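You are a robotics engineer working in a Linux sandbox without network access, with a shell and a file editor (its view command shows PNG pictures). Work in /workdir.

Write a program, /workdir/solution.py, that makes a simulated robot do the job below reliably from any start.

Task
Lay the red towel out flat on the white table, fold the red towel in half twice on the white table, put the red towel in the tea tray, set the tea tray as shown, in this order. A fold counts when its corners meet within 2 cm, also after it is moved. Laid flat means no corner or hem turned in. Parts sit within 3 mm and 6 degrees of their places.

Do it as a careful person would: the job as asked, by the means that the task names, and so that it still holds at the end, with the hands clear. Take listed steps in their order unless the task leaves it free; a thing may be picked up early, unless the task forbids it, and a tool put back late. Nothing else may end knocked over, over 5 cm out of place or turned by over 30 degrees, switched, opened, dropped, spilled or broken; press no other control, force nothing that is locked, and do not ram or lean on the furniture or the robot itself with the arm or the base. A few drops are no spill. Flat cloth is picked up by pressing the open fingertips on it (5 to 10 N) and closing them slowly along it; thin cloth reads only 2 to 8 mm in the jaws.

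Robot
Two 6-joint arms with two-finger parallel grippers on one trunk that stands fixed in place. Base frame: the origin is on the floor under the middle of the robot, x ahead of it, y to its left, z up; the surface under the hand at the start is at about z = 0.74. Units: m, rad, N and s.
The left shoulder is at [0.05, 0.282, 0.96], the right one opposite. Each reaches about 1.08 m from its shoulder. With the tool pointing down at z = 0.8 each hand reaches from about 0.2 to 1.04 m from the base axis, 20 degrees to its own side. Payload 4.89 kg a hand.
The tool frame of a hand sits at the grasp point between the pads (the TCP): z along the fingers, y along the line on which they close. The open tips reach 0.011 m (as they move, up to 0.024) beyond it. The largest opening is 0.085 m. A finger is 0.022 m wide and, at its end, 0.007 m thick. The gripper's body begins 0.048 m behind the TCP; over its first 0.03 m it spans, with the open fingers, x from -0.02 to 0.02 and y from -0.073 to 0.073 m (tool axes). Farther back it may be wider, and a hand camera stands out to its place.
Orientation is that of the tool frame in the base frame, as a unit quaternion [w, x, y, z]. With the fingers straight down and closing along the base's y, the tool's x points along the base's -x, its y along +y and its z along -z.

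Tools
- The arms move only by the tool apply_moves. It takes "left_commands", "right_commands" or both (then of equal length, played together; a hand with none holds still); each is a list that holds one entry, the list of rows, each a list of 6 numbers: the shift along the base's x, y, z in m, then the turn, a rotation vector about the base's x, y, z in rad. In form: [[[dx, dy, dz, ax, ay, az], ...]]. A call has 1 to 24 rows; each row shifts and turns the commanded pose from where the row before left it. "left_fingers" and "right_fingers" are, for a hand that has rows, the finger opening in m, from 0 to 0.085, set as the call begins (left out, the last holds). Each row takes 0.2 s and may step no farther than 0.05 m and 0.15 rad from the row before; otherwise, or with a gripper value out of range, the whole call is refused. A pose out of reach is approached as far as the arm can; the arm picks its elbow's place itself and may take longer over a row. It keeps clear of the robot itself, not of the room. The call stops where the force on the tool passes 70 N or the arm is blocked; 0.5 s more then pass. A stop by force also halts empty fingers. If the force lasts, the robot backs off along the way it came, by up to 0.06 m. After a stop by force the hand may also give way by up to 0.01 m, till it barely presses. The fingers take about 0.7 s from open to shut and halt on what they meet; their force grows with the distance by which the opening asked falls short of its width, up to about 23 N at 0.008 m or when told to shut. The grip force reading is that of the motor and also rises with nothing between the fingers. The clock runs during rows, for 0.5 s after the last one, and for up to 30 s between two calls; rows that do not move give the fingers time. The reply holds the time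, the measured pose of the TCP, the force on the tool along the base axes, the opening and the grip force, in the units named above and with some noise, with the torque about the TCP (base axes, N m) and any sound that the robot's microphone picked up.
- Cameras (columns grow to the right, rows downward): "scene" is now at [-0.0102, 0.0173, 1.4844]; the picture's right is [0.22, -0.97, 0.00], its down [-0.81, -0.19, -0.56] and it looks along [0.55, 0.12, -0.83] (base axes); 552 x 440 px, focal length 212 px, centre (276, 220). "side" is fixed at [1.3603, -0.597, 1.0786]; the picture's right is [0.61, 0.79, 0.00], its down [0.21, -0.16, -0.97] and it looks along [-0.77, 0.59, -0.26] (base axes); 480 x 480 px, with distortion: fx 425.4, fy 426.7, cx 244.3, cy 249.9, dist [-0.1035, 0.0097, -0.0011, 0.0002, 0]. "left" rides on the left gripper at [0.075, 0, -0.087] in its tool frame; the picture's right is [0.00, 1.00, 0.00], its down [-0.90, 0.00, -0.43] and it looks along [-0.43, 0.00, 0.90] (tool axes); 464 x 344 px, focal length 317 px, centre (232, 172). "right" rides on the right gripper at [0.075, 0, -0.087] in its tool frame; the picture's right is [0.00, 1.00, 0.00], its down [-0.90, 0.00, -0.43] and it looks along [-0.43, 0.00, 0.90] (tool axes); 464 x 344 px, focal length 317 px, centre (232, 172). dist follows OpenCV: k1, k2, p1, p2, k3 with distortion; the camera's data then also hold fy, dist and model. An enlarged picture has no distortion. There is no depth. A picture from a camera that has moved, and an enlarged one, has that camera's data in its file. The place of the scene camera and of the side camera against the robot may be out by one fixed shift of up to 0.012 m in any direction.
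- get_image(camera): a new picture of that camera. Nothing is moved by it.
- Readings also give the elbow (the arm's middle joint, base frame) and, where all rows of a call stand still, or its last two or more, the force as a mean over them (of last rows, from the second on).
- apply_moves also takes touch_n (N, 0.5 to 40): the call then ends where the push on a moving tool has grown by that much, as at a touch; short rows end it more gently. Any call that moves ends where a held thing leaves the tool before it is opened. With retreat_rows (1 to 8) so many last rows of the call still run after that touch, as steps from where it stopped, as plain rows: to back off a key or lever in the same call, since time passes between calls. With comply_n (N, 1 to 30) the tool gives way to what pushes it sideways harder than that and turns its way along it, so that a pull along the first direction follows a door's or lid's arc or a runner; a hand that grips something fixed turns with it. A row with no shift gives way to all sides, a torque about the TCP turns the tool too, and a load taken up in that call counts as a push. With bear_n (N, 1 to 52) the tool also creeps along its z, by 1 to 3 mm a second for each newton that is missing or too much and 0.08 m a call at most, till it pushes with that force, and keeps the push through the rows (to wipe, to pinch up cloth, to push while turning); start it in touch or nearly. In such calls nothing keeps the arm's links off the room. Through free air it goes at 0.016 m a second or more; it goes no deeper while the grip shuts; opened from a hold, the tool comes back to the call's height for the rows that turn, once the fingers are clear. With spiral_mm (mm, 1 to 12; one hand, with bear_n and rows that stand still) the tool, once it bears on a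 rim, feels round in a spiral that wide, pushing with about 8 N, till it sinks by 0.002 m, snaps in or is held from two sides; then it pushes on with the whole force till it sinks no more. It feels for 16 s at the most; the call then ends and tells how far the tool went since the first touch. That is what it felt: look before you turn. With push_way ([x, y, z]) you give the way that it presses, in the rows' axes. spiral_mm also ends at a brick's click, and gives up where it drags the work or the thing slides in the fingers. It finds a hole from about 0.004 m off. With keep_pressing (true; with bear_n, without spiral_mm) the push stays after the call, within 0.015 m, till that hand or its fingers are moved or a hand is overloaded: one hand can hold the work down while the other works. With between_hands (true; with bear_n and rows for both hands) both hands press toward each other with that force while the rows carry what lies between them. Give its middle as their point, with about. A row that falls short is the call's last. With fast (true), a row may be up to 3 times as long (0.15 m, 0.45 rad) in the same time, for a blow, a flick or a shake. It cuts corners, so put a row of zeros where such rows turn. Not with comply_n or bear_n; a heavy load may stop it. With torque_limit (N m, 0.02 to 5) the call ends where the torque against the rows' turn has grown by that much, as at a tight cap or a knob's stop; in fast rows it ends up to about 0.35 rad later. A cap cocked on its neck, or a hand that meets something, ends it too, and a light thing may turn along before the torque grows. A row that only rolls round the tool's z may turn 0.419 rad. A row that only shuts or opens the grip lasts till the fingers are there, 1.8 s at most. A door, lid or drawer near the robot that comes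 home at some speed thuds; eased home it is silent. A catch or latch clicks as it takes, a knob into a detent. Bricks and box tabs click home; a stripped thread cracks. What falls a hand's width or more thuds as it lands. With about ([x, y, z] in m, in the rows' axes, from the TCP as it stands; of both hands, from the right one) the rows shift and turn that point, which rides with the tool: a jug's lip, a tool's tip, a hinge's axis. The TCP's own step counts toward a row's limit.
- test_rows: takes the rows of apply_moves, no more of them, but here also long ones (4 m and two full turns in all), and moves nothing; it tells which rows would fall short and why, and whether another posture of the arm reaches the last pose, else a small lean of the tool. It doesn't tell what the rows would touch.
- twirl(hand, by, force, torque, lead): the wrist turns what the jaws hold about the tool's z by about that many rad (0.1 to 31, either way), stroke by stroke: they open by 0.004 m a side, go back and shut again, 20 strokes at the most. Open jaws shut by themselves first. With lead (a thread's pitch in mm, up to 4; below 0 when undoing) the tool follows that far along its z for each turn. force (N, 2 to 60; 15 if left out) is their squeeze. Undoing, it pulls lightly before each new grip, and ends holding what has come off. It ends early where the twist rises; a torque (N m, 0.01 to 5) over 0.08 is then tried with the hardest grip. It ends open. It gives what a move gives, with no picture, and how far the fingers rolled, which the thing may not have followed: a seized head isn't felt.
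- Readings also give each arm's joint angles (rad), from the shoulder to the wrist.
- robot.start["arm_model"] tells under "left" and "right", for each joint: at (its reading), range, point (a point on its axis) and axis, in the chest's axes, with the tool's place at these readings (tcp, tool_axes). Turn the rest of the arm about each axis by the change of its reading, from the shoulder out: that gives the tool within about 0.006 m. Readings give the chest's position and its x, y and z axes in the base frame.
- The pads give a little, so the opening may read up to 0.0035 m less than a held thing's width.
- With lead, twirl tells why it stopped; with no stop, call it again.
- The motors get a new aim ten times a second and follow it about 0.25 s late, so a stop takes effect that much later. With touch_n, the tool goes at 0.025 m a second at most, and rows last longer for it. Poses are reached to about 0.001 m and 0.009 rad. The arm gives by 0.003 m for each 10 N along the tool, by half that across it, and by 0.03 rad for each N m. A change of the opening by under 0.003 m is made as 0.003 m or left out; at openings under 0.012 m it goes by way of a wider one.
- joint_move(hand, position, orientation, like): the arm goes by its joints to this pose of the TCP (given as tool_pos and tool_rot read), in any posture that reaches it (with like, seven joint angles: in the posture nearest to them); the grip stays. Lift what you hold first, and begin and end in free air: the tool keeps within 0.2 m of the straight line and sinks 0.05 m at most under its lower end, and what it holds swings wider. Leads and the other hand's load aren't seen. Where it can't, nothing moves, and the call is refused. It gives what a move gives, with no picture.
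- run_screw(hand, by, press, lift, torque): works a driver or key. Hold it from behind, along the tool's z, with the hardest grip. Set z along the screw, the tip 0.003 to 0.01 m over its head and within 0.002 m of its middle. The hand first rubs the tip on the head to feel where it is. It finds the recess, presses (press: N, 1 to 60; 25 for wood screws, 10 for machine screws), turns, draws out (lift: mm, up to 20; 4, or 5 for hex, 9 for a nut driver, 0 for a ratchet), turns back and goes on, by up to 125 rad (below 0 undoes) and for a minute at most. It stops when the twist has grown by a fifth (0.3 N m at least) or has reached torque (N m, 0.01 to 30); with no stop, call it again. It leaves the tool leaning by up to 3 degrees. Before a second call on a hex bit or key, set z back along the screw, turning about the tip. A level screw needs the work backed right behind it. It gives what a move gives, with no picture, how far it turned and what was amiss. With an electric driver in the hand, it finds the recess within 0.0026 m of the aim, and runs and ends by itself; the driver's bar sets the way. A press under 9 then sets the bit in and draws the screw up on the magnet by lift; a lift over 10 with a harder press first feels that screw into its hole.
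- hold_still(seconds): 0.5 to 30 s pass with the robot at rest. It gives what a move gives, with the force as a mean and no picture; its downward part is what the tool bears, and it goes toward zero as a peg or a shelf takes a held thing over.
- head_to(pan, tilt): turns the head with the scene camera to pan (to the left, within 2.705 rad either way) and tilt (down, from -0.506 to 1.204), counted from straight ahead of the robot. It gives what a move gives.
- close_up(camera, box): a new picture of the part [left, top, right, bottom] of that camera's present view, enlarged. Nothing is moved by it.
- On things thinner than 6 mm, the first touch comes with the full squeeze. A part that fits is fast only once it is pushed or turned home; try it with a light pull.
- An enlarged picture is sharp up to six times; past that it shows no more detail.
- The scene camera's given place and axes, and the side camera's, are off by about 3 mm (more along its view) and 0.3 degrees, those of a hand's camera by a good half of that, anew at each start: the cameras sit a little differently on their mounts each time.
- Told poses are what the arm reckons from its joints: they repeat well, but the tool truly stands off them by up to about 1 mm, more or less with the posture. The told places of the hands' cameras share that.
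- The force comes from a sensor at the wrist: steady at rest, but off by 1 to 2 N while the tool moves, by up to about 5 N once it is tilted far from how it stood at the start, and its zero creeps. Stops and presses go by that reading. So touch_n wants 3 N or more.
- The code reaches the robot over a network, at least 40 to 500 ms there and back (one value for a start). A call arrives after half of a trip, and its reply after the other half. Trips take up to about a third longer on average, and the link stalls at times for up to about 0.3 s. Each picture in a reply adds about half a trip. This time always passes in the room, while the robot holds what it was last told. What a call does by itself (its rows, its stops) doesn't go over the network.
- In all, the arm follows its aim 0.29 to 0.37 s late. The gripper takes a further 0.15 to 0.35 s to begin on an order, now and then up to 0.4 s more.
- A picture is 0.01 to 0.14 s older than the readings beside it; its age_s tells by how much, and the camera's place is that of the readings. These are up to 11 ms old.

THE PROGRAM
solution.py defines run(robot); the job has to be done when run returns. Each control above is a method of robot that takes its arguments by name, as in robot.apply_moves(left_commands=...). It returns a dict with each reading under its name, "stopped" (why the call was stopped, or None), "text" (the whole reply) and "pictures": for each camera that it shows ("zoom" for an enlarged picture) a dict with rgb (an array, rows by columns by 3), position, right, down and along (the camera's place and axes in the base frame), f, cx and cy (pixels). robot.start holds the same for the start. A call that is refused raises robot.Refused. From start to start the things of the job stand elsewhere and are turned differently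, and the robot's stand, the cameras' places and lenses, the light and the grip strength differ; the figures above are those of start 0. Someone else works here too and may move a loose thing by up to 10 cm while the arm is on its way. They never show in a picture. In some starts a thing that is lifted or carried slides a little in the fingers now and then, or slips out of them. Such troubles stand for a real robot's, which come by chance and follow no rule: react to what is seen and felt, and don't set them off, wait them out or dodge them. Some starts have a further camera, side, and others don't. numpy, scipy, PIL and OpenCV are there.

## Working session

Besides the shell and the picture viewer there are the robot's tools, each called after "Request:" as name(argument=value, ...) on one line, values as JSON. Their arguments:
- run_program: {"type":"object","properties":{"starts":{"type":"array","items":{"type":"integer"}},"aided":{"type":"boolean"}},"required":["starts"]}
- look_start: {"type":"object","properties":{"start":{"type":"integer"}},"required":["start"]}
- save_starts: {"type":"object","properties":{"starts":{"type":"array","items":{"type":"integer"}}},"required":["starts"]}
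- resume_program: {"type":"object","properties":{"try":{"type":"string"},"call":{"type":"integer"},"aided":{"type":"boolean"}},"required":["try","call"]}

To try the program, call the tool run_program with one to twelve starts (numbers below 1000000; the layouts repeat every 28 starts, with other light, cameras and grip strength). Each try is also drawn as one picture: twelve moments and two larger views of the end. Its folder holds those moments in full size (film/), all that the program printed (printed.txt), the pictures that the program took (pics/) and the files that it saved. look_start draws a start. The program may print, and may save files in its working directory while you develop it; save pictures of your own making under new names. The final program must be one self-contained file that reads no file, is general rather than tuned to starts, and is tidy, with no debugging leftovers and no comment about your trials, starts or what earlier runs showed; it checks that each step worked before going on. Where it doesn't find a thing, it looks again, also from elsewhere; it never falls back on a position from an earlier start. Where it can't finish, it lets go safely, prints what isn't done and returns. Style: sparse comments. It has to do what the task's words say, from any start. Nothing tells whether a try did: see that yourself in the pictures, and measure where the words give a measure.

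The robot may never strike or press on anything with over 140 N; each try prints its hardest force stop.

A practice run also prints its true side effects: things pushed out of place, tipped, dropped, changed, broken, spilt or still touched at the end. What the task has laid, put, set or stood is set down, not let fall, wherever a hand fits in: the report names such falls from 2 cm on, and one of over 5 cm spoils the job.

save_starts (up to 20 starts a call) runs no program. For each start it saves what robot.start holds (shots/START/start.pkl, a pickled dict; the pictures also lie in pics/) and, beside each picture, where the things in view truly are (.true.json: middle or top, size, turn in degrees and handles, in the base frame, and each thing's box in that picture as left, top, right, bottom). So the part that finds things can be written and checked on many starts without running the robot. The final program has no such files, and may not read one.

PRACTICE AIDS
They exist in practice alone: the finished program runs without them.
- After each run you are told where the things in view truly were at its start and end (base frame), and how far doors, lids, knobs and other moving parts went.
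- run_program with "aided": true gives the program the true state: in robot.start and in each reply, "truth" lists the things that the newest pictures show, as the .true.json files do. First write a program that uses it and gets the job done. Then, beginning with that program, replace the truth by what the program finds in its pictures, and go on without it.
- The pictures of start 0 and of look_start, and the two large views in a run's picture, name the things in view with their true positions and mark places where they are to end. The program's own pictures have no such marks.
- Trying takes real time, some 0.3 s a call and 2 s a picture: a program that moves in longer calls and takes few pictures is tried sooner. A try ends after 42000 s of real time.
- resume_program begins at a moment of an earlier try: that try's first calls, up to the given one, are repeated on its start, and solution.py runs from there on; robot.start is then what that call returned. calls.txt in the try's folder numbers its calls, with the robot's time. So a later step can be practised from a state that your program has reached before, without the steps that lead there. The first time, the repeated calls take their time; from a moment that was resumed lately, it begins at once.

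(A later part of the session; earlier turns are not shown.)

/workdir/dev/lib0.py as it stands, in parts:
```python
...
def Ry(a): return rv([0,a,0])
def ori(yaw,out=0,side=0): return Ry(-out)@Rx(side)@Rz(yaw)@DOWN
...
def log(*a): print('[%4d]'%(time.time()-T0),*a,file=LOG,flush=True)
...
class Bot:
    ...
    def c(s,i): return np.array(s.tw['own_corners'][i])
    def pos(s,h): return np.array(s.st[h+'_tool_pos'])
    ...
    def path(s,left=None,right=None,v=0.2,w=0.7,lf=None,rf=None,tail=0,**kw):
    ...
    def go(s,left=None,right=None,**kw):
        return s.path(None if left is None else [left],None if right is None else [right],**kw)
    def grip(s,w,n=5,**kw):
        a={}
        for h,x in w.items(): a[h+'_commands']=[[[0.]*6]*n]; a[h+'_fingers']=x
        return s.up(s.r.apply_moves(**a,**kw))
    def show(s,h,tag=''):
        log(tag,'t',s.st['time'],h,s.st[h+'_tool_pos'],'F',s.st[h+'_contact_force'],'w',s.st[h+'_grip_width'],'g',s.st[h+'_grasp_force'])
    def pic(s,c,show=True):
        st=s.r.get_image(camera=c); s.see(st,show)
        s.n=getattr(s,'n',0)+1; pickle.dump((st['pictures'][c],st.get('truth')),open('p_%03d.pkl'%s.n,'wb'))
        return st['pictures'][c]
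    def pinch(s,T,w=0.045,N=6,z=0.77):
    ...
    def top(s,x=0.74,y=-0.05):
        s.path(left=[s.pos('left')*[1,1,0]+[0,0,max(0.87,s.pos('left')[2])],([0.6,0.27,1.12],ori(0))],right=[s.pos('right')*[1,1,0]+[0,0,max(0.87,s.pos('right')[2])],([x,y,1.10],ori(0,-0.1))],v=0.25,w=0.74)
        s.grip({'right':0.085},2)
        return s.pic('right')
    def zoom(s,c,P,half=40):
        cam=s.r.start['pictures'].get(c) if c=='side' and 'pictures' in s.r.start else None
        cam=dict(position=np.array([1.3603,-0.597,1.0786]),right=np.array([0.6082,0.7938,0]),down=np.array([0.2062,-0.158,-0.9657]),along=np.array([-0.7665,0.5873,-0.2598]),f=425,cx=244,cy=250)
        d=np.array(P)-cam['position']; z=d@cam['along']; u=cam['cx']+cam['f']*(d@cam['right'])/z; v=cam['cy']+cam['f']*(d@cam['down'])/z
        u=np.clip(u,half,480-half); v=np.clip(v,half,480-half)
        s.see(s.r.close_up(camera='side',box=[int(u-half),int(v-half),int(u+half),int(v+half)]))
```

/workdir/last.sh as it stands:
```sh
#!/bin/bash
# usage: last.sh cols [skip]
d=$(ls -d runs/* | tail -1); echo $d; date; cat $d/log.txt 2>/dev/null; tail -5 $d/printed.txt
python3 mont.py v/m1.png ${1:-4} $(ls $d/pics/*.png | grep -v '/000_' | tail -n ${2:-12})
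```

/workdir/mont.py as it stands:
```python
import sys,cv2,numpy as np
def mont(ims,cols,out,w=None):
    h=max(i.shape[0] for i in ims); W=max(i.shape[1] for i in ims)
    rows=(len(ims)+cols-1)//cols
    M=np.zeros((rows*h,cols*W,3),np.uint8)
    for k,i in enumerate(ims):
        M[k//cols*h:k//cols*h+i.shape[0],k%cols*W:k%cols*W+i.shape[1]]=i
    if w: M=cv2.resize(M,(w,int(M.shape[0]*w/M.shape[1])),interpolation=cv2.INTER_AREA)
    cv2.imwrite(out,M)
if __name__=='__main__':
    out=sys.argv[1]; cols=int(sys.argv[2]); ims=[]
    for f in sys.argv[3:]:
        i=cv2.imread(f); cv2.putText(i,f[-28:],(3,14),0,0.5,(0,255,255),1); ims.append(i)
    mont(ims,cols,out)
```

View /workdir/v/m1.png

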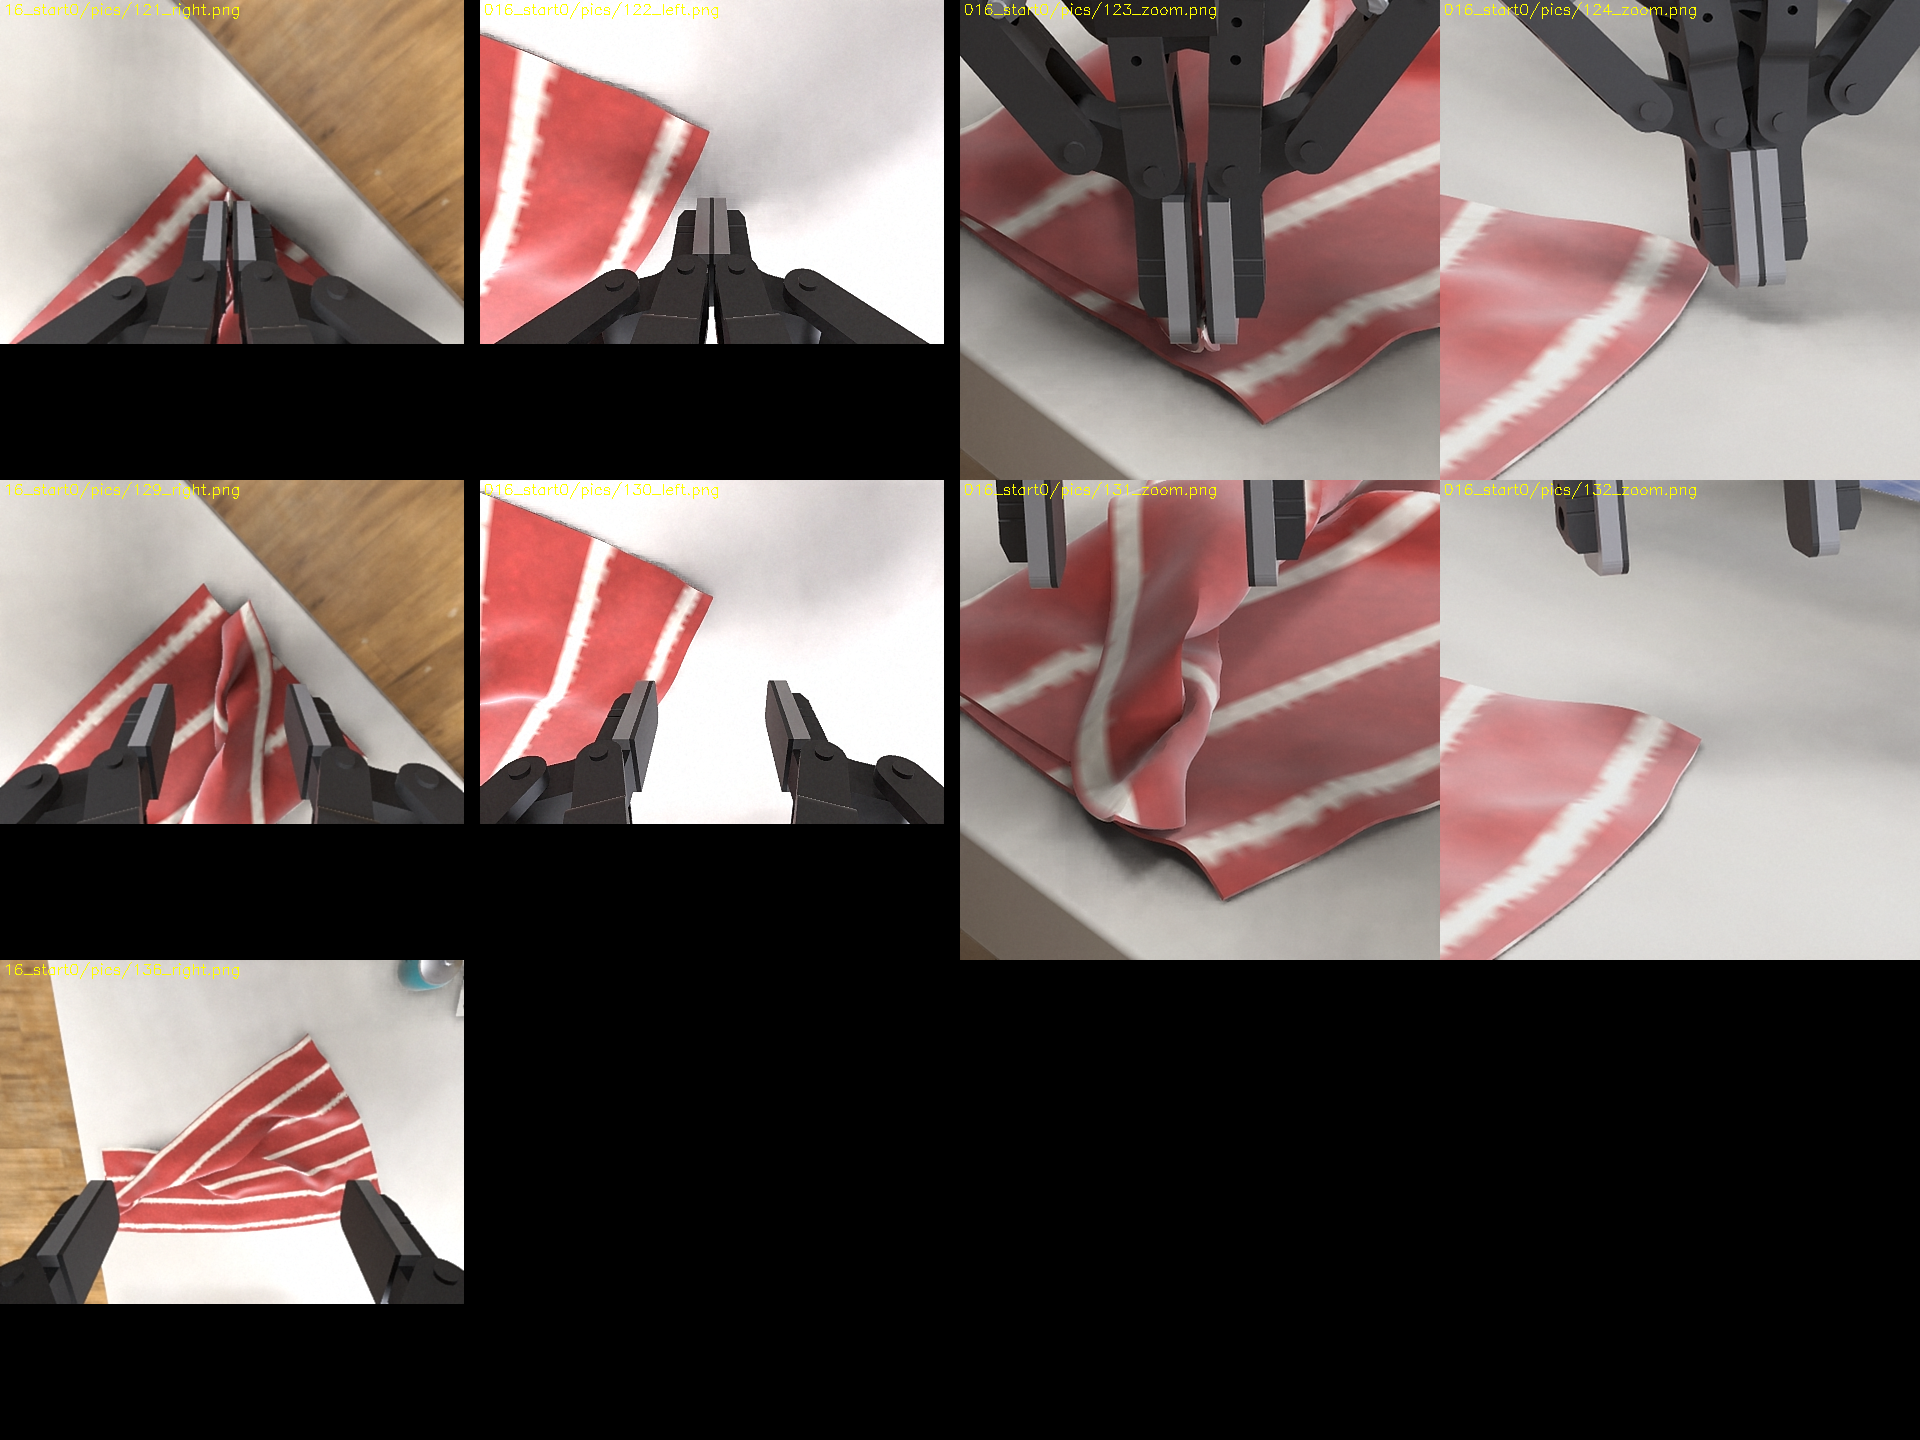

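```bash
cd /workdir && cat > dev/e7.py <<'E'
def run(robot):
    b=Bot(robot); b.pic('right')
    b.go(right=([0.70,-0.24,0.86],ori(0.785)),left=([0.70,0.16,0.9],ori(-0.785,0,0.2)),rf=0.035,lf=0.035,v=0.25)
    for d,w,N,tl,tr in [(0.023,0.035,9,0.25,0),(0.028,0.035,6,0.12,0.0),(0.028,0.035,8,0.12,0.25),(0.02,0.028,8,0.12,0.0),(0.03,0.025,8,0.12,0.0),(0.023,0.035,8,0.12,0.12)]:
        b.pic('right'); c2=b.c(2)[:2]; c1=b.c(1)[:2]; k=d*0.707
        log('TRY',d,w,N,tl,tr)
        T={'right':(c2+[k,k],ori(0.785)@Ry(tr)),'left':(c1+[k,-k],ori(-0.785)@Ry(tl))}
        b.path(**{h:[([*p,0.79],R),[*p,0.768]] for h,(p,R) in T.items()},lf=w,rf=w)
        b.grip({h:w for h in T},4,bear_n=N)
        for h in T: b.show(h,'bear')
        b.grip({h:0.0 for h in T},3,bear_n=N)
        for h in T: b.show(h,'shut')
        b.pic('left',False); b.zoom('side',[0.7,-0.24,0.76],25)
        b.grip({'left':0.045,'right':0.045},3,bear_n=4)
        b.go(left=b.pos('left')+[0,0,0.03],right=b.pos('right')+[0,0,0.03])
    b.pic('right')
E
cat dev/lib0.py dev/e7.py > solution.py
```

```text
(no output)
```

Request:
resume_program(try="015_start0", call=83, aided=true)

```text
start 0: the program ran to its end; ended at 215 s after 51 calls; force stops 0; side effects: none; picture: runs/017_start0/film.png
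truly, at the start (base frame, m): red towel middle [0.93, -0.049, 0.768], its own corners [[0.955, -0.044, 0.741], [1.036, -0.049, 0.741], [0.87, -0.022, 0.755], [0.772, -0.105, 0.743]], 17% lying open; white table top [0.87, 0.085, 0.74], turned 0.0 degrees; tea tray top [0.395, -0.138, 0.744], turned 0.0 degrees; glass holder middle [0.287, 0.107, 0.755], turned 26.0 degrees; gold-rimmed tea glass middle [0.281, 0.184, 0.78], turned -85.0 degrees; glass holder middle [0.367, 0.111, 0.755], turned -7.0 degrees; gold-rimmed tea glass middle [0.378, 0.196, 0.78], turned -30.0 degrees; glass holder middle [0.515, 0.098, 0.755], turned 3.0 degrees; gold-rimmed tea glass middle [0.469, 0.184, 0.78], turned 67.0 degrees; sugar shaker middle [0.591, 0.19, 0.772], turned -4.0 degrees; tea tray leaflet middle [0.44, 0.344, 0.873], turned 0.0 degrees; tea tray middle [0.395, -0.095, 0.752], turned 0.0 degrees; upholstery button middle [0.52, 0.5, 0.806], turned 90.0 degrees; button press lever middle [0.375, 0.582, 1.125], turned to -0.0 degrees (shut 0.0, open 80.0); upholstery button middle [0.52, 0.545, 0.806], turned 90.0 degrees; button press ram middle [0.36, 0.55, 0.896], slid to 0.0 (shut 0.0, open 0.042)
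truly, at the end (base frame, m): red towel middle [0.818, -0.022, 0.742], its own corners [[0.954, 0.213, 0.741], [0.657, 0.188, 0.741], [0.675, -0.256, 0.746], [0.976, -0.24, 0.744]], 96% lying open; white table top [0.87, 0.085, 0.74], turned 0.0 degrees; tea tray top [0.395, -0.138, 0.744], turned 0.0 degrees; glass holder middle [0.287, 0.107, 0.755], turned 26.0 degrees; gold-rimmed tea glass middle [0.281, 0.184, 0.78], turned -85.0 degrees; glass holder middle [0.367, 0.111, 0.755], turned -7.0 degrees; gold-rimmed tea glass middle [0.378, 0.196, 0.78], turned -30.0 degrees; glass holder middle [0.515, 0.098, 0.755], turned 3.0 degrees; gold-rimmed tea glass middle [0.469, 0.184, 0.78], turned 67.0 degrees; sugar shaker middle [0.591, 0.19, 0.772], turned -4.0 degrees; tea tray leaflet middle [0.44, 0.344, 0.873], turned 0.0 degrees; tea tray middle [0.395, -0.095, 0.752], turned 0.0 degrees; upholstery button middle [0.52, 0.5, 0.806], turned 90.0 degrees; fixings tray middle [0.66, 0.57, 0.82], turned 90.0 degrees; upholstery button middle [0.52, 0.545, 0.806], turned 90.0 degrees
truly, parts that move: button press lever turns from 0 (shut) to 80 (open) degrees: -0 at the start, -0 to -0 on the way, -0 at the end; button press ram slides from 0 (shut) to 42 (open) mm: 0 at the start, 0 to 0 on the way, 0 at the end
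```

```bash
cd /workdir && ./last.sh 6 18 | cut -c1-130
```

```text
runs/017_start0
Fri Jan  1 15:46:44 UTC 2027
[   0]    towel [[0.955, 0.192, 0.741], [0.682, 0.19, 0.741], [0.682, -0.257, 0.745], [0.981, -0.242, 0.756]] 0.765 0.94 {}
[   3]    towel [[0.955, 0.192, 0.741], [0.682, 0.19, 0.741], [0.682, -0.257, 0.745], [0.981, -0.242, 0.756]] 0.765 0.94 {}
[   3] TRY 0.023 0.035 9 0.25 0
[   8] bear t 136.1 right [0.6986, -0.2407, 0.7643] F [-2.8, -1.5, 10.4] w 0.0352 g 1.1
[   8] bear t 136.1 left [0.6974, 0.1736, 0.7659] F [0.8, -0.8, 8.4] w 0.0356 g 1.1
[  35] shut t 142.4 right [0.6996, -0.24, 0.7656] F [-0.4, 2.5, 9.7] w 0.0024 g 23.3
[  35] shut t 142.4 left [0.6976, 0.1726, 0.7671] F [-0.8, -3.1, 8.0] w 0.0012 g 4.2
[  37]    towel [[0.947, 0.196, 0.741], [0.677, 0.188, 0.742], [0.685, -0.256, 0.752], [0.983, -0.25, 0.742]] 0.757 0.91 {}
[  48]    towel [[0.948, 0.196, 0.741], [0.673, 0.191, 0.741], [0.682, -0.255, 0.747], [0.985, -0.248, 0.746]] 0.756 0.97 {}
[  48] TRY 0.028 0.035 6 0.12 0.0
[  55] bear t 149.8 right [0.7019, -0.2344, 0.7644] F [-1.0, -0.6, 8.0] w 0.0352 g 0.7
[  55] bear t 149.8 left [0.693, 0.1711, 0.7656] F [1.3, -0.8, 7.6] w 0.0352 g 0.7
[  77] shut t 156.0 right [0.7022, -0.2343, 0.7656] F [1.4, 2.0, 5.9] w 0.0024 g 10.0
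[  77] shut t 156.0 left [0.6933, 0.1704, 0.767] F [-0.5, -2.5, 6.0] w 0.0032 g 10.9
[  79]    towel [[0.946, 0.198, 0.741], [0.669, 0.187, 0.741], [0.682, -0.254, 0.753], [0.982, -0.249, 0.742]] 0.758 0.91 {}
[  89]    towel [[0.948, 0.199, 0.742], [0.671, 0.19, 0.741], [0.68, -0.253, 0.747], [0.982, -0.248, 0.744]] 0.758 0.95 {}
[  89] TRY 0.028 0.035 8 0.12 0.25
[  94] bear t 163.1 right [0.6994, -0.2332, 0.7662] F [0.5, 0.7, 8.2] w 0.0356 g 0.2
[  94] bear t 163.1 left [0.6908, 0.1698, 0.7656] F [-0.4, -0.5, 10.0] w 0.0352 g 1.1
[ 117] shut t 169.3 right [0.6999, -0.2332, 0.7672] F [-0.3, 1.9, 10.1] w 0.0024 g 22.9
[ 117] shut t 169.3 left [0.6914, 0.1691, 0.7667] F [1.3, -0.8, 7.5] w 0.0024 g 4.8
[ 119]    towel [[0.948, 0.199, 0.741], [0.666, 0.185, 0.741], [0.681, -0.253, 0.755], [0.977, -0.249, 0.742]] 0.758 0.91 {}
[ 127]    towel [[0.948, 0.199, 0.742], [0.668, 0.19, 0.741], [0.676, -0.254, 0.746], [0.979, -0.247, 0.745]] 0.758 0.96 {}
[ 127] TRY 0.02 0.028 8 0.12 0.0
[ 133] bear t 176.1 right [0.6907, -0.2401, 0.7651] F [-0.7, -0.9, 8.5] w 0.0276 g 0.7
[ 133] bear t 176.1 left [0.6817, 0.1764, 0.7664] F [-0.2, 1.3, 8.4] w 0.028 g 0.2
[ 155] shut t 182.3 right [0.6911, -0.2392, 0.7654] F [-0.3, 2.0, 8.4] w 0.0028 g 7.0
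[ 155] shut t 182.3 left [0.6825, 0.176, 0.7668] F [1.0, -1.2, 7.6] w 0.0004 g 2.0
[ 157]    towel [[0.948, 0.199, 0.741], [0.663, 0.185, 0.741], [0.678, -0.254, 0.751], [0.978, -0.249, 0.742]] 0.757 0.94 {}
[ 167]    towel [[0.948, 0.199, 0.741], [0.664, 0.189, 0.741], [0.68, -0.256, 0.746], [0.979, -0.248, 0.745]] 0.757 0.97 {}
[ 167] TRY 0.03 0.025 8 0.12 0.0
[ 177] bear t 190.7 right [0.7014, -0.2354, 0.7655] F [0.3, -0.1, 9.0] w 0.0252 g 0.2
[ 177] bear t 190.7 left [0.6857, 0.1674, 0.7667] F [-1.0, -1.5, 8.1] w 0.0156 g 0.8
[ 200] shut t 196.9 right [0.7015, -0.2349, 0.7658] F [1.0, 1.2, 7.9] w 0.0024 g 22.8
[ 200] shut t 196.9 left [0.6853, 0.1664, 0.7666] F [-0.6, -4.3, 8.1] w 0.0028 g 3.2
[ 203]    towel [[0.947, 0.199, 0.741], [0.66, 0.181, 0.741], [0.682, -0.256, 0.753], [0.979, -0.248, 0.744]] 0.757 0.93 {}
[ 213]    towel [[0.948, 0.199, 0.742], [0.664, 0.19, 0.741], [0.677, -0.253, 0.746], [0.979, -0.248, 0.745]] 0.759 0.97 {}
[ 213] TRY 0.023 0.035 8 0.12 0.12
[ 221] bear t 204.3 right [0.6932, -0.2365, 0.7651] F [0.2, 0.6, 8.3] w 0.0352 g 1.2
[ 221] bear t 204.3 left [0.6804, 0.1739, 0.7656] F [0.0, 0.3, 8.2] w 0.0352 g 0.6
[ 245] shut t 210.5 right [0.6939, -0.2362, 0.7664] F [0.3, 0.2, 8.2] w 0.0024 g 22.4
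[ 245] shut t 210.5 left [0.6807, 0.1731, 0.7669] F [0.5, -1.5, 8.1] w 0.0024 g 9.3
[ 248]    towel [[0.954, 0.213, 0.741], [0.664, 0.19, 0.749], [0.678, -0.253, 0.753], [0.975, -0.241, 0.742]] 0.756 0.92 {}
[ 260]    towel [[0.954, 0.213, 0.741], [0.657, 0.188, 0.741], [0.675, -0.256, 0.746], [0.976, -0.24, 0.744]] 0.756 0.96 {}
```

View /workdir/v/m1.png

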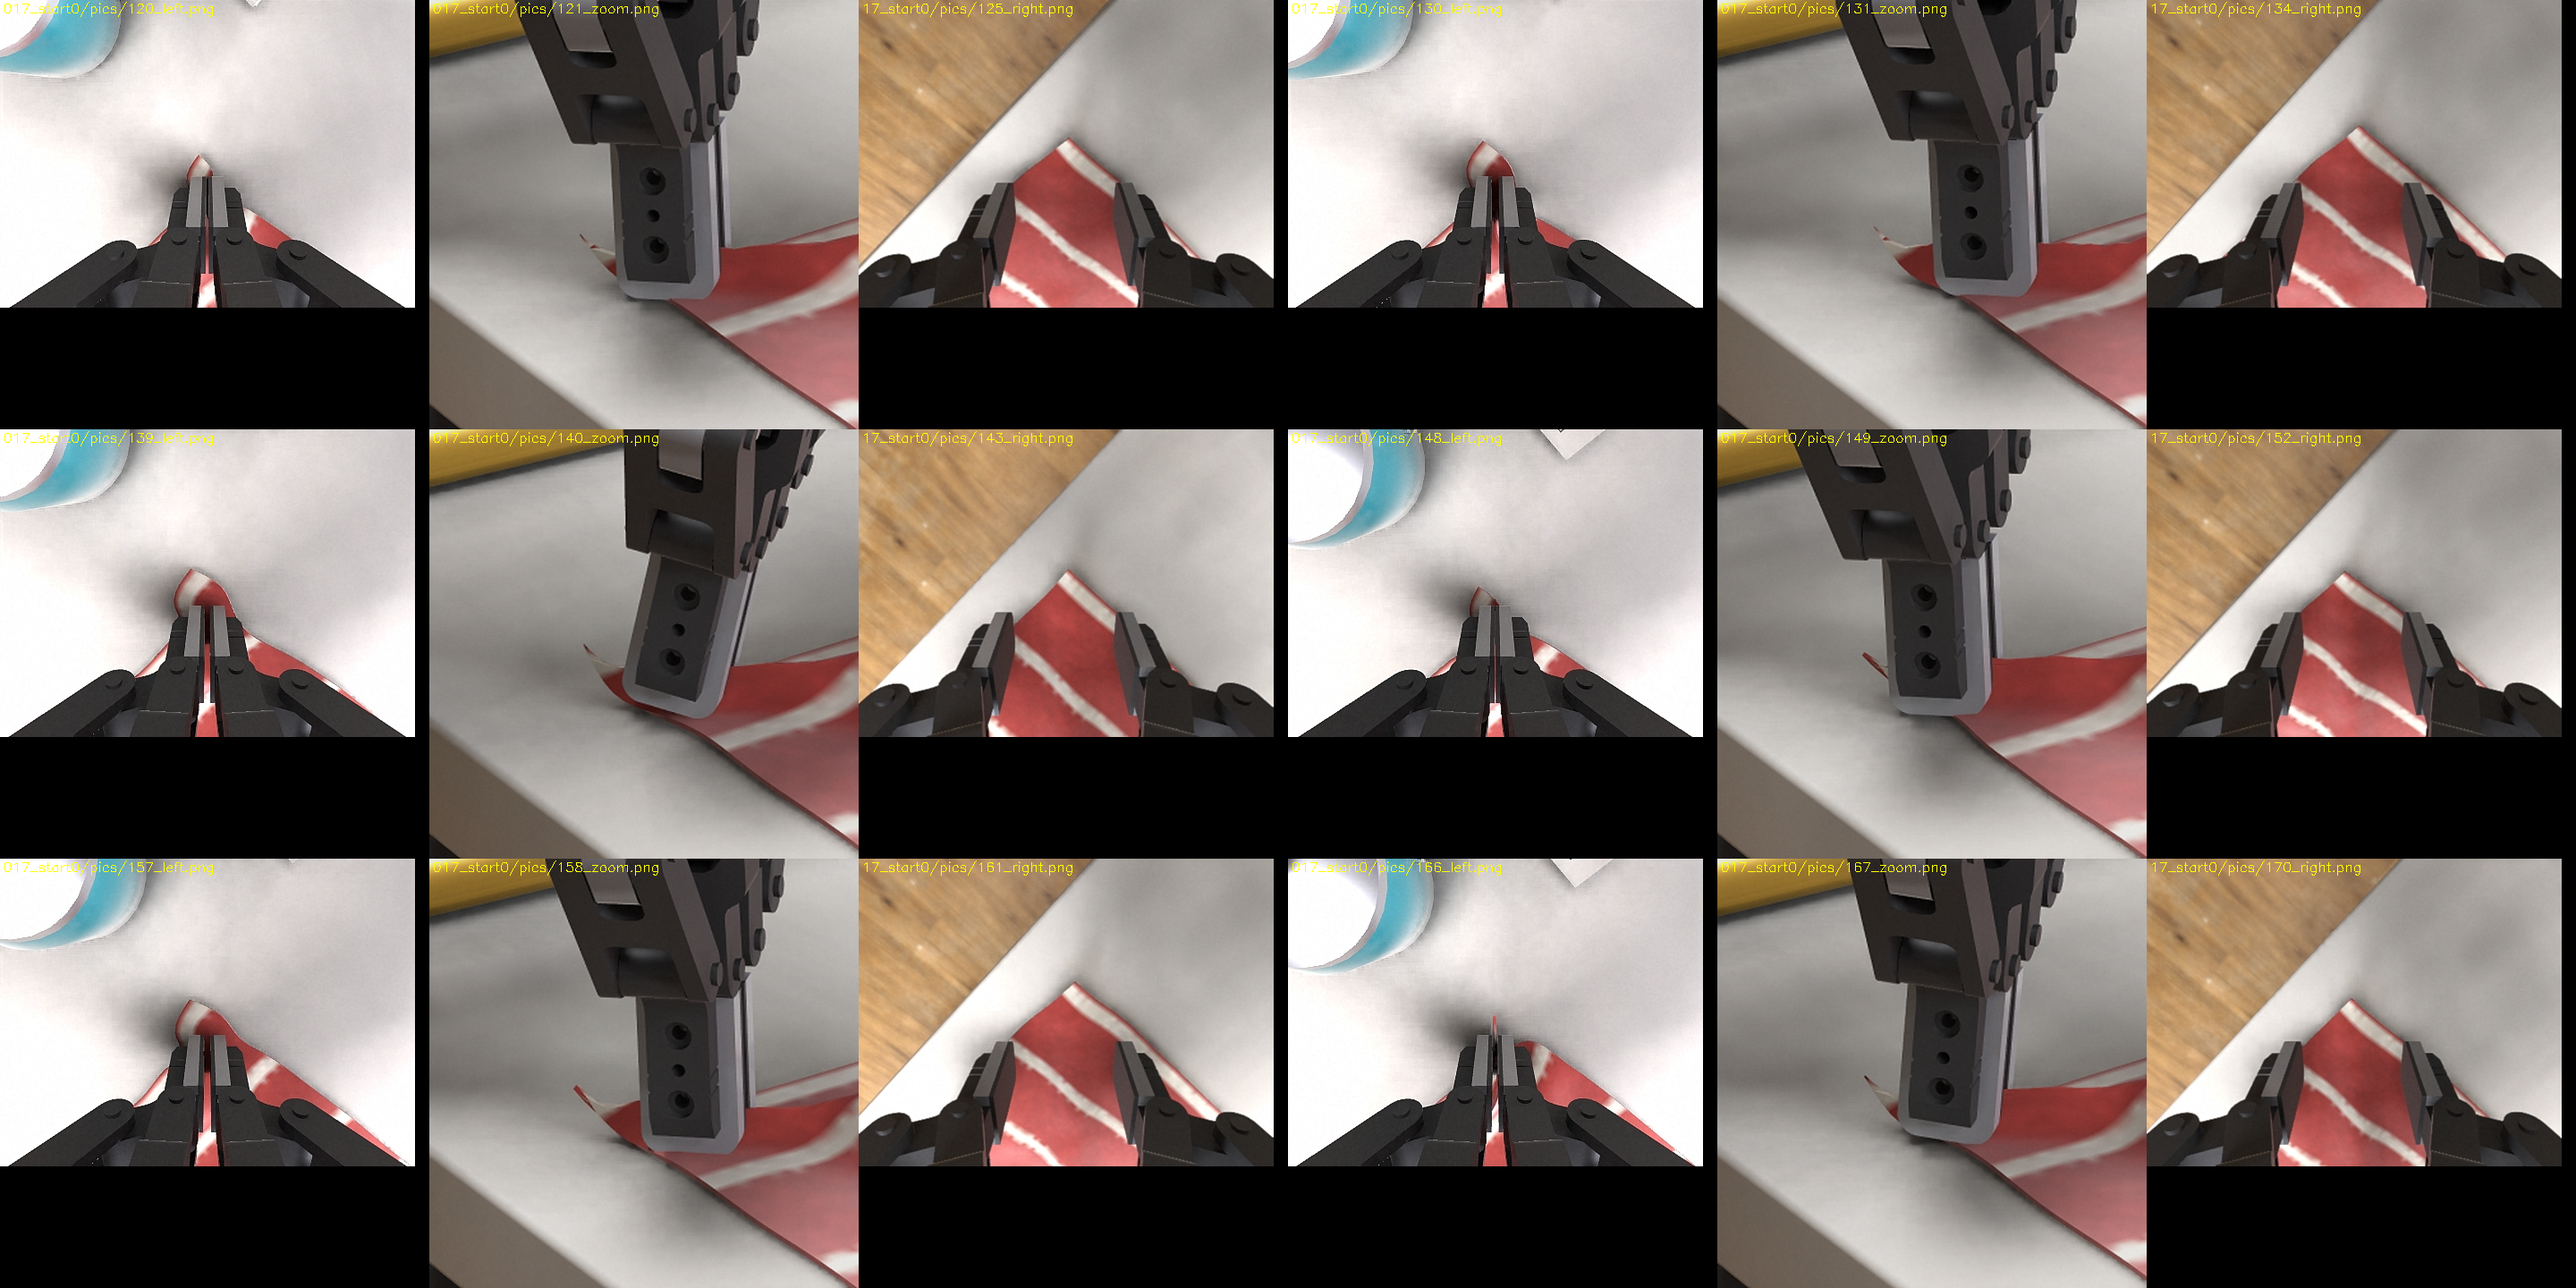

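```bash
cd /workdir && cat > dev/e6.py <<'E'
def run(robot):
    b=Bot(robot); b.pic('right')
    c2=b.c(2)[:2]; c1=b.c(1)[:2]; k=0.021
    b.go(right=([0.70,-0.24,0.86],ori(0.785)),left=([0.70,0.16,0.9],ori(-0.785,0,0.2)),rf=0.033,lf=0.033,v=0.25)
    b.pinch({'right':(c2+[k,k],ori(0.785)),'left':(c1+[k,-k],ori(-0.785)@Ry(0.12))},w=0.033,N=8)
    assert min(b.st['left_grip_width'],b.st['right_grip_width'])>0.001
    yl,yr=0.168,-0.235
    P=[(0.725,0.80,0.0,0.1),(0.80,0.87,0.1,0.4),(0.87,0.87,0.2,0.7),(0.935,0.81,0.2,1.0),(0.955,0.775,0.2,1.0)]
    b.path(left=[([x,yl,z],ori(-0.785-0.785*k,t,0.1)) for x,z,t,k in P],right=[([x,yr,z],ori(0.785+1.57*k,t*0.5)) for x,z,t,k in P],v=0.12)
    b.show('left');b.show('right');b.pic('right');b.pic('left');b.zoom('side',[0.95,-0.22,0.76]);b.zoom('side',[0.95,0.17,0.76],30)
    b.grip({'left':0.0,'right':0.0},4,bear_n=4);b.show('left');b.show('right')
    b.grip({'left':0.04,'right':0.04},5,bear_n=4);b.show('left');b.show('right')
    b.go(left=b.pos('left')+[-0.02,0,0.06],right=b.pos('right')+[-0.02,0,0.06])
    b.pic('right');b.pic('left')
    b.zoom('side',[0.95,-0.22,0.76]);b.zoom('side',[0.95,0.17,0.76],30)
    b.top(0.76)
E
cat dev/lib0.py dev/e6.py > solution.py; cat mont.py
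```

```text
import sys,cv2,numpy as np
def mont(ims,cols,out,w=None):
    h=max(i.shape[0] for i in ims); W=max(i.shape[1] for i in ims)
    rows=(len(ims)+cols-1)//cols
    M=np.zeros((rows*h,cols*W,3),np.uint8)
    for k,i in enumerate(ims):
        M[k//cols*h:k//cols*h+i.shape[0],k%cols*W:k%cols*W+i.shape[1]]=i
    if w: M=cv2.resize(M,(w,int(M.shape[0]*w/M.shape[1])),interpolation=cv2.INTER_AREA)
    cv2.imwrite(out,M)
if __name__=='__main__':
    out=sys.argv[1]; cols=int(sys.argv[2]); ims=[]
    for f in sys.argv[3:]:
        i=cv2.imread(f); cv2.putText(i,f[-28:],(3,14),0,0.5,(0,255,255),1); ims.append(i)
    mont(ims,cols,out)
```

Request:
resume_program(try="015_start0", call=83, aided=true)

```text
start 0: the program ran to its end; ended at 163 s after 21 calls; force stops 0; side effects: none; picture: runs/018_start0/film.png
truly, at the start (base frame, m): red towel middle [0.93, -0.049, 0.768], its own corners [[0.955, -0.044, 0.741], [1.036, -0.049, 0.741], [0.87, -0.022, 0.755], [0.772, -0.105, 0.743]], 17% lying open; white table top [0.87, 0.085, 0.74], turned 0.0 degrees; tea tray top [0.395, -0.138, 0.744], turned 0.0 degrees; glass holder middle [0.287, 0.107, 0.755], turned 26.0 degrees; gold-rimmed tea glass middle [0.281, 0.184, 0.78], turned -85.0 degrees; glass holder middle [0.367, 0.111, 0.755], turned -7.0 degrees; gold-rimmed tea glass middle [0.378, 0.196, 0.78], turned -30.0 degrees; glass holder middle [0.515, 0.098, 0.755], turned 3.0 degrees; gold-rimmed tea glass middle [0.469, 0.184, 0.78], turned 67.0 degrees; sugar shaker middle [0.591, 0.19, 0.772], turned -4.0 degrees; tea tray leaflet middle [0.44, 0.344, 0.873], turned 0.0 degrees; tea tray middle [0.395, -0.095, 0.752], turned 0.0 degrees; upholstery button middle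 [0.52, 0.5, 0.806], turned 90.0 degrees; button press lever middle [0.375, 0.582, 1.125], turned to -0.0 degrees (shut 0.0, open 80.0); upholstery button middle [0.52, 0.545, 0.806], turned 90.0 degrees; button press ram middle [0.36, 0.55, 0.896], slid to 0.0 (shut 0.0, open 0.042)
truly, at the end (base frame, m): red towel middle [0.927, -0.026, 0.745], its own corners [[0.954, 0.196, 0.741], [0.909, 0.187, 0.747], [0.974, -0.252, 0.742], [1.004, -0.245, 0.741]], 44% lying open; white table top [0.87, 0.085, 0.74], turned 0.0 degrees; tea tray top [0.395, -0.138, 0.744], turned 0.0 degrees; glass holder middle [0.287, 0.107, 0.755], turned 26.0 degrees; gold-rimmed tea glass middle [0.281, 0.184, 0.78], turned -85.0 degrees; glass holder middle [0.367, 0.111, 0.755], turned -7.0 degrees; gold-rimmed tea glass middle [0.378, 0.196, 0.78], turned -30.0 degrees; glass holder middle [0.515, 0.098, 0.755], turned 3.0 degrees; gold-rimmed tea glass middle [0.469, 0.184, 0.78], turned 67.0 degrees; sugar shaker middle [0.591, 0.19, 0.772], turned -4.0 degrees; tea tray leaflet middle [0.44, 0.344, 0.873], turned 0.0 degrees; button press lever middle [0.375, 0.582, 1.125], turned to -0.0 degrees (shut 0.0, open 80.0); upholstery button middle [0.52, 0.5, 0.806], turned 90.0 degrees; upholstery button middle [0.52, 0.545, 0.806], turned 90.0 degrees; button press ram middle [0.36, 0.55, 0.896], slid to 0.0 (shut 0.0, open 0.042); fixings tray middle [0.66, 0.57, 0.82], turned 90.0 degrees
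truly, parts that move: button press lever turns from 0 (shut) to 80 (open) degrees: -0 at the start, -0 to -0 on the way, -0 at the end; button press ram slides from 0 (shut) to 42 (open) mm: 0 at the start, 0 to 0 on the way, 0 at the end
```

```bash
cd /workdir && cat > mont.py <<'E'
import sys,cv2,numpy as np
def mont(out,cols,files,W=1600):
    ims=[]
    for f in files:
        im=cv2.imread(f) if isinstance(f,str) else f.copy()
        h,w=im.shape[:2]; s=min(464/w,380/h); im=cv2.resize(im,(int(w*s),int(h*s)),interpolation=cv2.INTER_AREA)
        if isinstance(f,str): cv2.putText(im,f.replace('runs/','').replace('pics/','').replace('.png','')[-26:],(3,14),0,0.5,(0,255,255),1)
        ims.append(im)
    cw=max(i.shape[1] for i in ims); ch=max(i.shape[0] for i in ims); rows=(len(ims)+cols-1)//cols
    M=np.zeros((rows*ch,cols*cw,3),np.uint8)
    for k,i in enumerate(ims): M[k//cols*ch:k//cols*ch+i.shape[0],k%cols*cw:k%cols*cw+i.shape[1]]=i
    if M.shape[1]>W: M=cv2.resize(M,(W,int(M.shape[0]*W/M.shape[1])),interpolation=cv2.INTER_AREA)
    cv2.imwrite(out,M)
if __name__=='__main__': mont(sys.argv[1],int(sys.argv[2]),sys.argv[3:])
E
./last.sh 5 9 | cut -c1-130 | uniq -f2
```

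```text
runs/018_start0
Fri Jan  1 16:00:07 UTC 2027
[   0]    towel [[0.955, 0.192, 0.741], [0.682, 0.19, 0.741], [0.682, -0.257, 0.745], [0.981, -0.242, 0.756]] 0.765 0.94 {}
[  12] bear t 137.0 right [0.7035, -0.2359, 0.7647] F [-1.9, -0.6, 8.6] w 0.0328 g 0.8
[  12] bear t 137.0 left [0.7034, 0.1682, 0.7659] F [-0.1, -0.5, 6.9] w 0.0328 g 1.0
[  38] shut t 143.4 right [0.7035, -0.2351, 0.7656] F [1.0, 0.7, 8.5] w 0.0024 g 9.8
[  38] shut t 143.4 left [0.7034, 0.1669, 0.7668] F [-0.6, -1.5, 6.3] w 0.0048 g 5.7
[  43] again t 144.6 right [0.7035, -0.2351, 0.7656] F [0.7, 0.9, 8.5] w 0.0024 g 10.1
[  43] again t 144.6 left [0.7034, 0.1669, 0.7668] F [-1.0, -1.5, 6.4] w 0.0048 g 6.0
[  64]  t 148.8 left [0.9547, 0.169, 0.7739] F [-1.1, -2.1, 3.3] w 0.002 g 22.7
[  64]  t 148.8 right [0.9546, -0.235, 0.7717] F [-0.1, 2.3, 0.2] w 0.0024 g 9.8
[  65]    towel [[0.959, 0.194, 0.741], [0.95, 0.195, 0.747], [0.974, -0.256, 0.759], [0.993, -0.254, 0.741]] 0.765 0.43 {}
[  67]    towel [[0.959, 0.194, 0.741], [0.95, 0.195, 0.747], [0.973, -0.256, 0.759], [0.993, -0.254, 0.741]] 0.765 0.43 {}
[  79]  t 151.5 left [0.9546, 0.1691, 0.774] F [-1.5, -2.5, 3.3] w 0.002 g 22.7
[  79]  t 151.5 right [0.9543, -0.2353, 0.769] F [-0.5, 2.2, 3.3] w 0.0024 g 10.1
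[  90]  t 153.9 left [0.9546, 0.17, 0.7708] F [-0.4, 0.3, 3.8] w 0.04 g 0.1
[  90]  t 153.9 right [0.9551, -0.236, 0.7662] F [-0.4, -1.1, 3.6] w 0.0404 g 0.0
[  96]    towel [[0.954, 0.196, 0.741], [0.909, 0.187, 0.747], [0.974, -0.252, 0.742], [1.004, -0.245, 0.741]] 0.771 0.44 {}
```

View /workdir/v/m1.png

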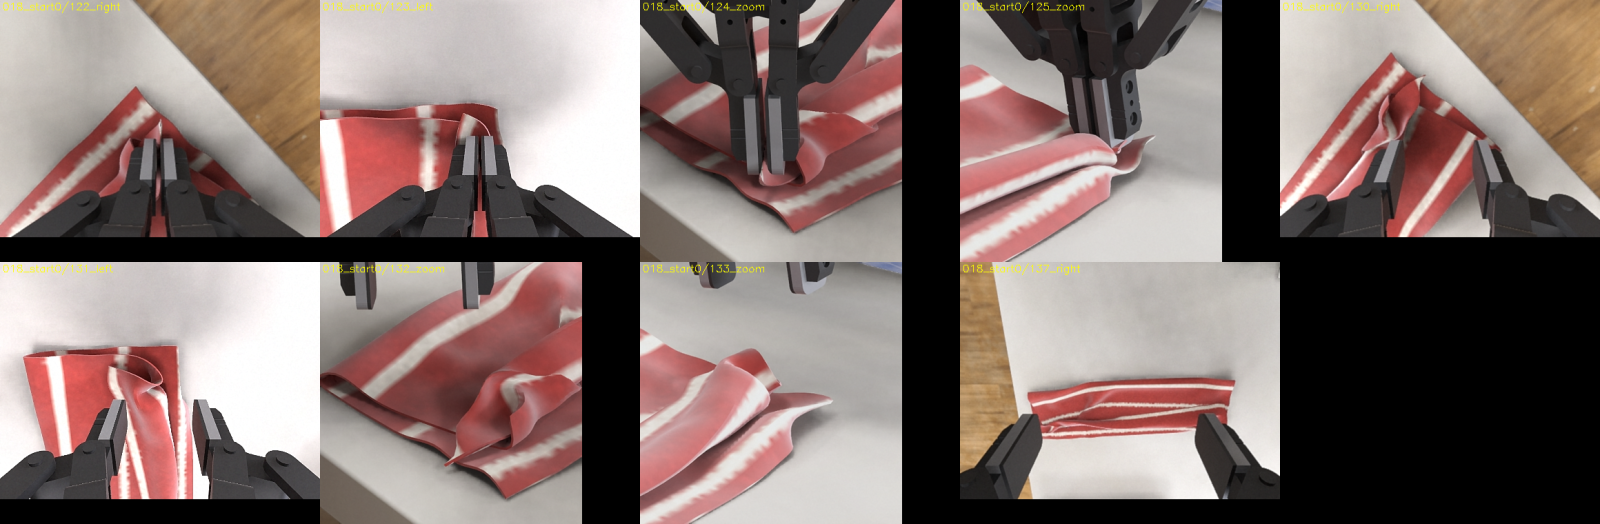

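```bash
cd /workdir && cat > dev/e8.py <<'E'
def run(robot):
    b=Bot(robot); b.pic('right')
    xm=0.832; yl,yr=0.172,-0.232
    b.go(right=([xm,yr,0.86],ori(1.57)),left=([xm,yl,0.9],ori(-1.57,0,0.1)),rf=0.04,lf=0.04,v=0.25)
    b.pinch({'right':([xm,yr],ori(1.57)),'left':([xm,yl],ori(-1.57,0,0.1))},w=0.04,N=8)
    assert min(b.st['left_grip_width'],b.st['right_grip_width'])>0.001
    def P(L,**kw): b.path(left=[([x,yl+0.002,z],ori(-1.57,t,0.1)) for x,z,t in L],right=[([x,yr-0.002,z],ori(1.57,t)) for x,z,t in L],**kw)
    P([(xm,0.88,0),(0.93,0.95,0.35)],v=0.12,tail=3)
    b.show('left');b.show('right');b.pic('side');b.pic('right')
    P([(0.90,0.905,0.4),(0.84,0.84,0.5),(0.78,0.795,0.6),(0.73,0.775,0.6)],v=0.12)
    b.show('left');b.show('right');b.pic('side');b.pic('right')
    b.grip({'left':0.018,'right':0.018},3)
    P([(0.70,0.815,0.6)],v=0.1)
    b.pic('side')
    b.top(0.74)
E
cat dev/lib0.py dev/e8.py > solution.py
```

```text
(no output)
```

Request:
resume_program(try="015_start0", call=83, aided=true)

```text
start 0: the program ran to its end; ended at 166 s after 18 calls; force stops 0; side effects: none; picture: runs/019_start0/film.png
truly, at the start (base frame, m): red towel middle [0.93, -0.049, 0.768], its own corners [[0.955, -0.044, 0.741], [1.036, -0.049, 0.741], [0.87, -0.022, 0.755], [0.772, -0.105, 0.743]], 17% lying open; white table top [0.87, 0.085, 0.74], turned 0.0 degrees; tea tray top [0.395, -0.138, 0.744], turned 0.0 degrees; glass holder middle [0.287, 0.107, 0.755], turned 26.0 degrees; gold-rimmed tea glass middle [0.281, 0.184, 0.78], turned -85.0 degrees; glass holder middle [0.367, 0.111, 0.755], turned -7.0 degrees; gold-rimmed tea glass middle [0.378, 0.196, 0.78], turned -30.0 degrees; glass holder middle [0.515,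 0.098, 0.755], turned 3.0 degrees; gold-rimmed tea glass middle [0.469, 0.184, 0.78], turned 67.0 degrees; sugar shaker middle [0.591, 0.19, 0.772], turned -4.0 degrees; tea tray leaflet middle [0.44, 0.344, 0.873], turned 0.0 degrees; tea tray middle [0.395, -0.095, 0.752], turned 0.0 degrees; upholstery button middle [0.52, 0.5, 0.806], turned 90.0 degrees; button press lever middle [0.375, 0.582, 1.125], turned to -0.0 degrees (shut 0.0, open 80.0); upholstery button middle [0.52, 0.545, 0.806], turned 90.0 degrees; button press ram middle [0.36, 0.55, 0.896], slid to 0.0 (shut 0.0, open 0.042)
truly, at the end (base frame, m): red towel middle [0.817, -0.031, 0.743], its own corners [[0.881, 0.202, 0.741], [0.885, 0.193, 0.741], [0.879, -0.263, 0.747], [0.897, -0.251, 0.745]], 52% lying open; white table top [0.87, 0.085, 0.74], turned 0.0 degrees; tea tray top [0.395, -0.138, 0.744], turned 0.0 degrees; glass holder middle [0.287, 0.107, 0.755], turned 26.0 degrees; gold-rimmed tea glass middle [0.281, 0.184, 0.78], turned -85.0 degrees; glass holder middle [0.367, 0.111, 0.755], turned -7.0 degrees; gold-rimmed tea glass middle [0.378, 0.196, 0.78], turned -30.0 degrees; glass holder middle [0.515, 0.098, 0.755], turned 3.0 degrees; gold-rimmed tea glass middle [0.469, 0.184, 0.78], turned 67.0 degrees; sugar shaker middle [0.591, 0.19, 0.772], turned -4.0 degrees; tea tray leaflet middle [0.435, 0.357, 0.873], turned 2.0 degrees; button press lever middle [0.375, 0.582, 1.125], turned to -0.0 degrees (shut 0.0, open 80.0); upholstery button middle [0.52, 0.5, 0.806], turned 90.0 degrees; hex nut middle [0.64, 0.543, 0.809], turned 90.0 degrees; hex nut middle [0.686, 0.545, 0.809], turned 92.0 degrees; upholstery button middle [0.52, 0.545, 0.806], turned 90.0 degrees
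truly, parts that move: button press lever turns from 0 (shut) to 80 (open) degrees: -0 at the start, -0 to -0 on the way, -0 at the end; button press ram slides from 0 (shut) to 42 (open) mm: 0 at the start, 0 to 0 on the way, 0 at the end
```

```bash
cd /workdir && ./last.sh 3 6 | cut -c1-130 | uniq -f2
```

```text
runs/019_start0
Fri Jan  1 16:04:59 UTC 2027
[   0]    towel [[0.955, 0.192, 0.741], [0.682, 0.19, 0.741], [0.682, -0.257, 0.745], [0.981, -0.242, 0.756]] 0.765 0.94 {}
[  12] bear t 137.8 right [0.8319, -0.2321, 0.7638] F [-2.3, -0.8, 9.6] w 0.0404 g 0.7
[  12] bear t 137.8 left [0.8327, 0.1728, 0.765] F [-0.2, 0.9, 8.0] w 0.0408 g 1.3
[  43] shut t 144.2 right [0.833, -0.2324, 0.7658] F [0.2, -0.4, 8.0] w 0.0024 g 5.2
[  43] shut t 144.2 left [0.8326, 0.1727, 0.7663] F [-1.3, -1.3, 8.4] w 0.0024 g 22.7
[  49] again t 145.4 right [0.833, -0.2324, 0.7658] F [0.7, -0.2, 8.2] w 0.0024 g 6.2
[  49] again t 145.4 left [0.8326, 0.1727, 0.7663] F [-1.0, -1.2, 8.6] w 0.0024 g 22.6
[  68]   OFF left [-0.001  0.    -0.005] 0.74993758819101
[  68]  t 149.9 left [0.9295, 0.174, 0.9445] F [-0.7, 0.6, -0.2] w 0.0024 g 22.9
[  68]  t 149.9 right [0.9284, -0.2341, 0.9454] F [0.0, -0.7, 0.5] w 0.0024 g 5.0
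[  69]    towel [[0.939, 0.203, 0.788], [0.936, 0.19, 0.778], [0.949, -0.265, 0.791], [0.956, -0.248, 0.771]] 0.935 0.14 {}
[  71]    towel [[0.941, 0.203, 0.788], [0.938, 0.19, 0.778], [0.95, -0.265, 0.791], [0.957, -0.248, 0.771]] 0.935 0.15 {}
[  88]  t 154.0 left [0.73, 0.1745, 0.775] F [-0.3, 1.1, 0.3] w 0.0024 g 23.4
[  88]  t 154.0 right [0.7303, -0.2333, 0.7747] F [1.1, -1.3, 1.0] w 0.0024 g 5.0
[  90]    towel [[0.881, 0.202, 0.741], [0.884, 0.193, 0.741], [0.879, -0.263, 0.747], [0.897, -0.251, 0.743]] 0.767 0.52 {}
[ 101]    towel [[0.881, 0.202, 0.741], [0.885, 0.193, 0.741], [0.879, -0.263, 0.747], [0.897, -0.251, 0.745]] 0.757 0.52 {}
```

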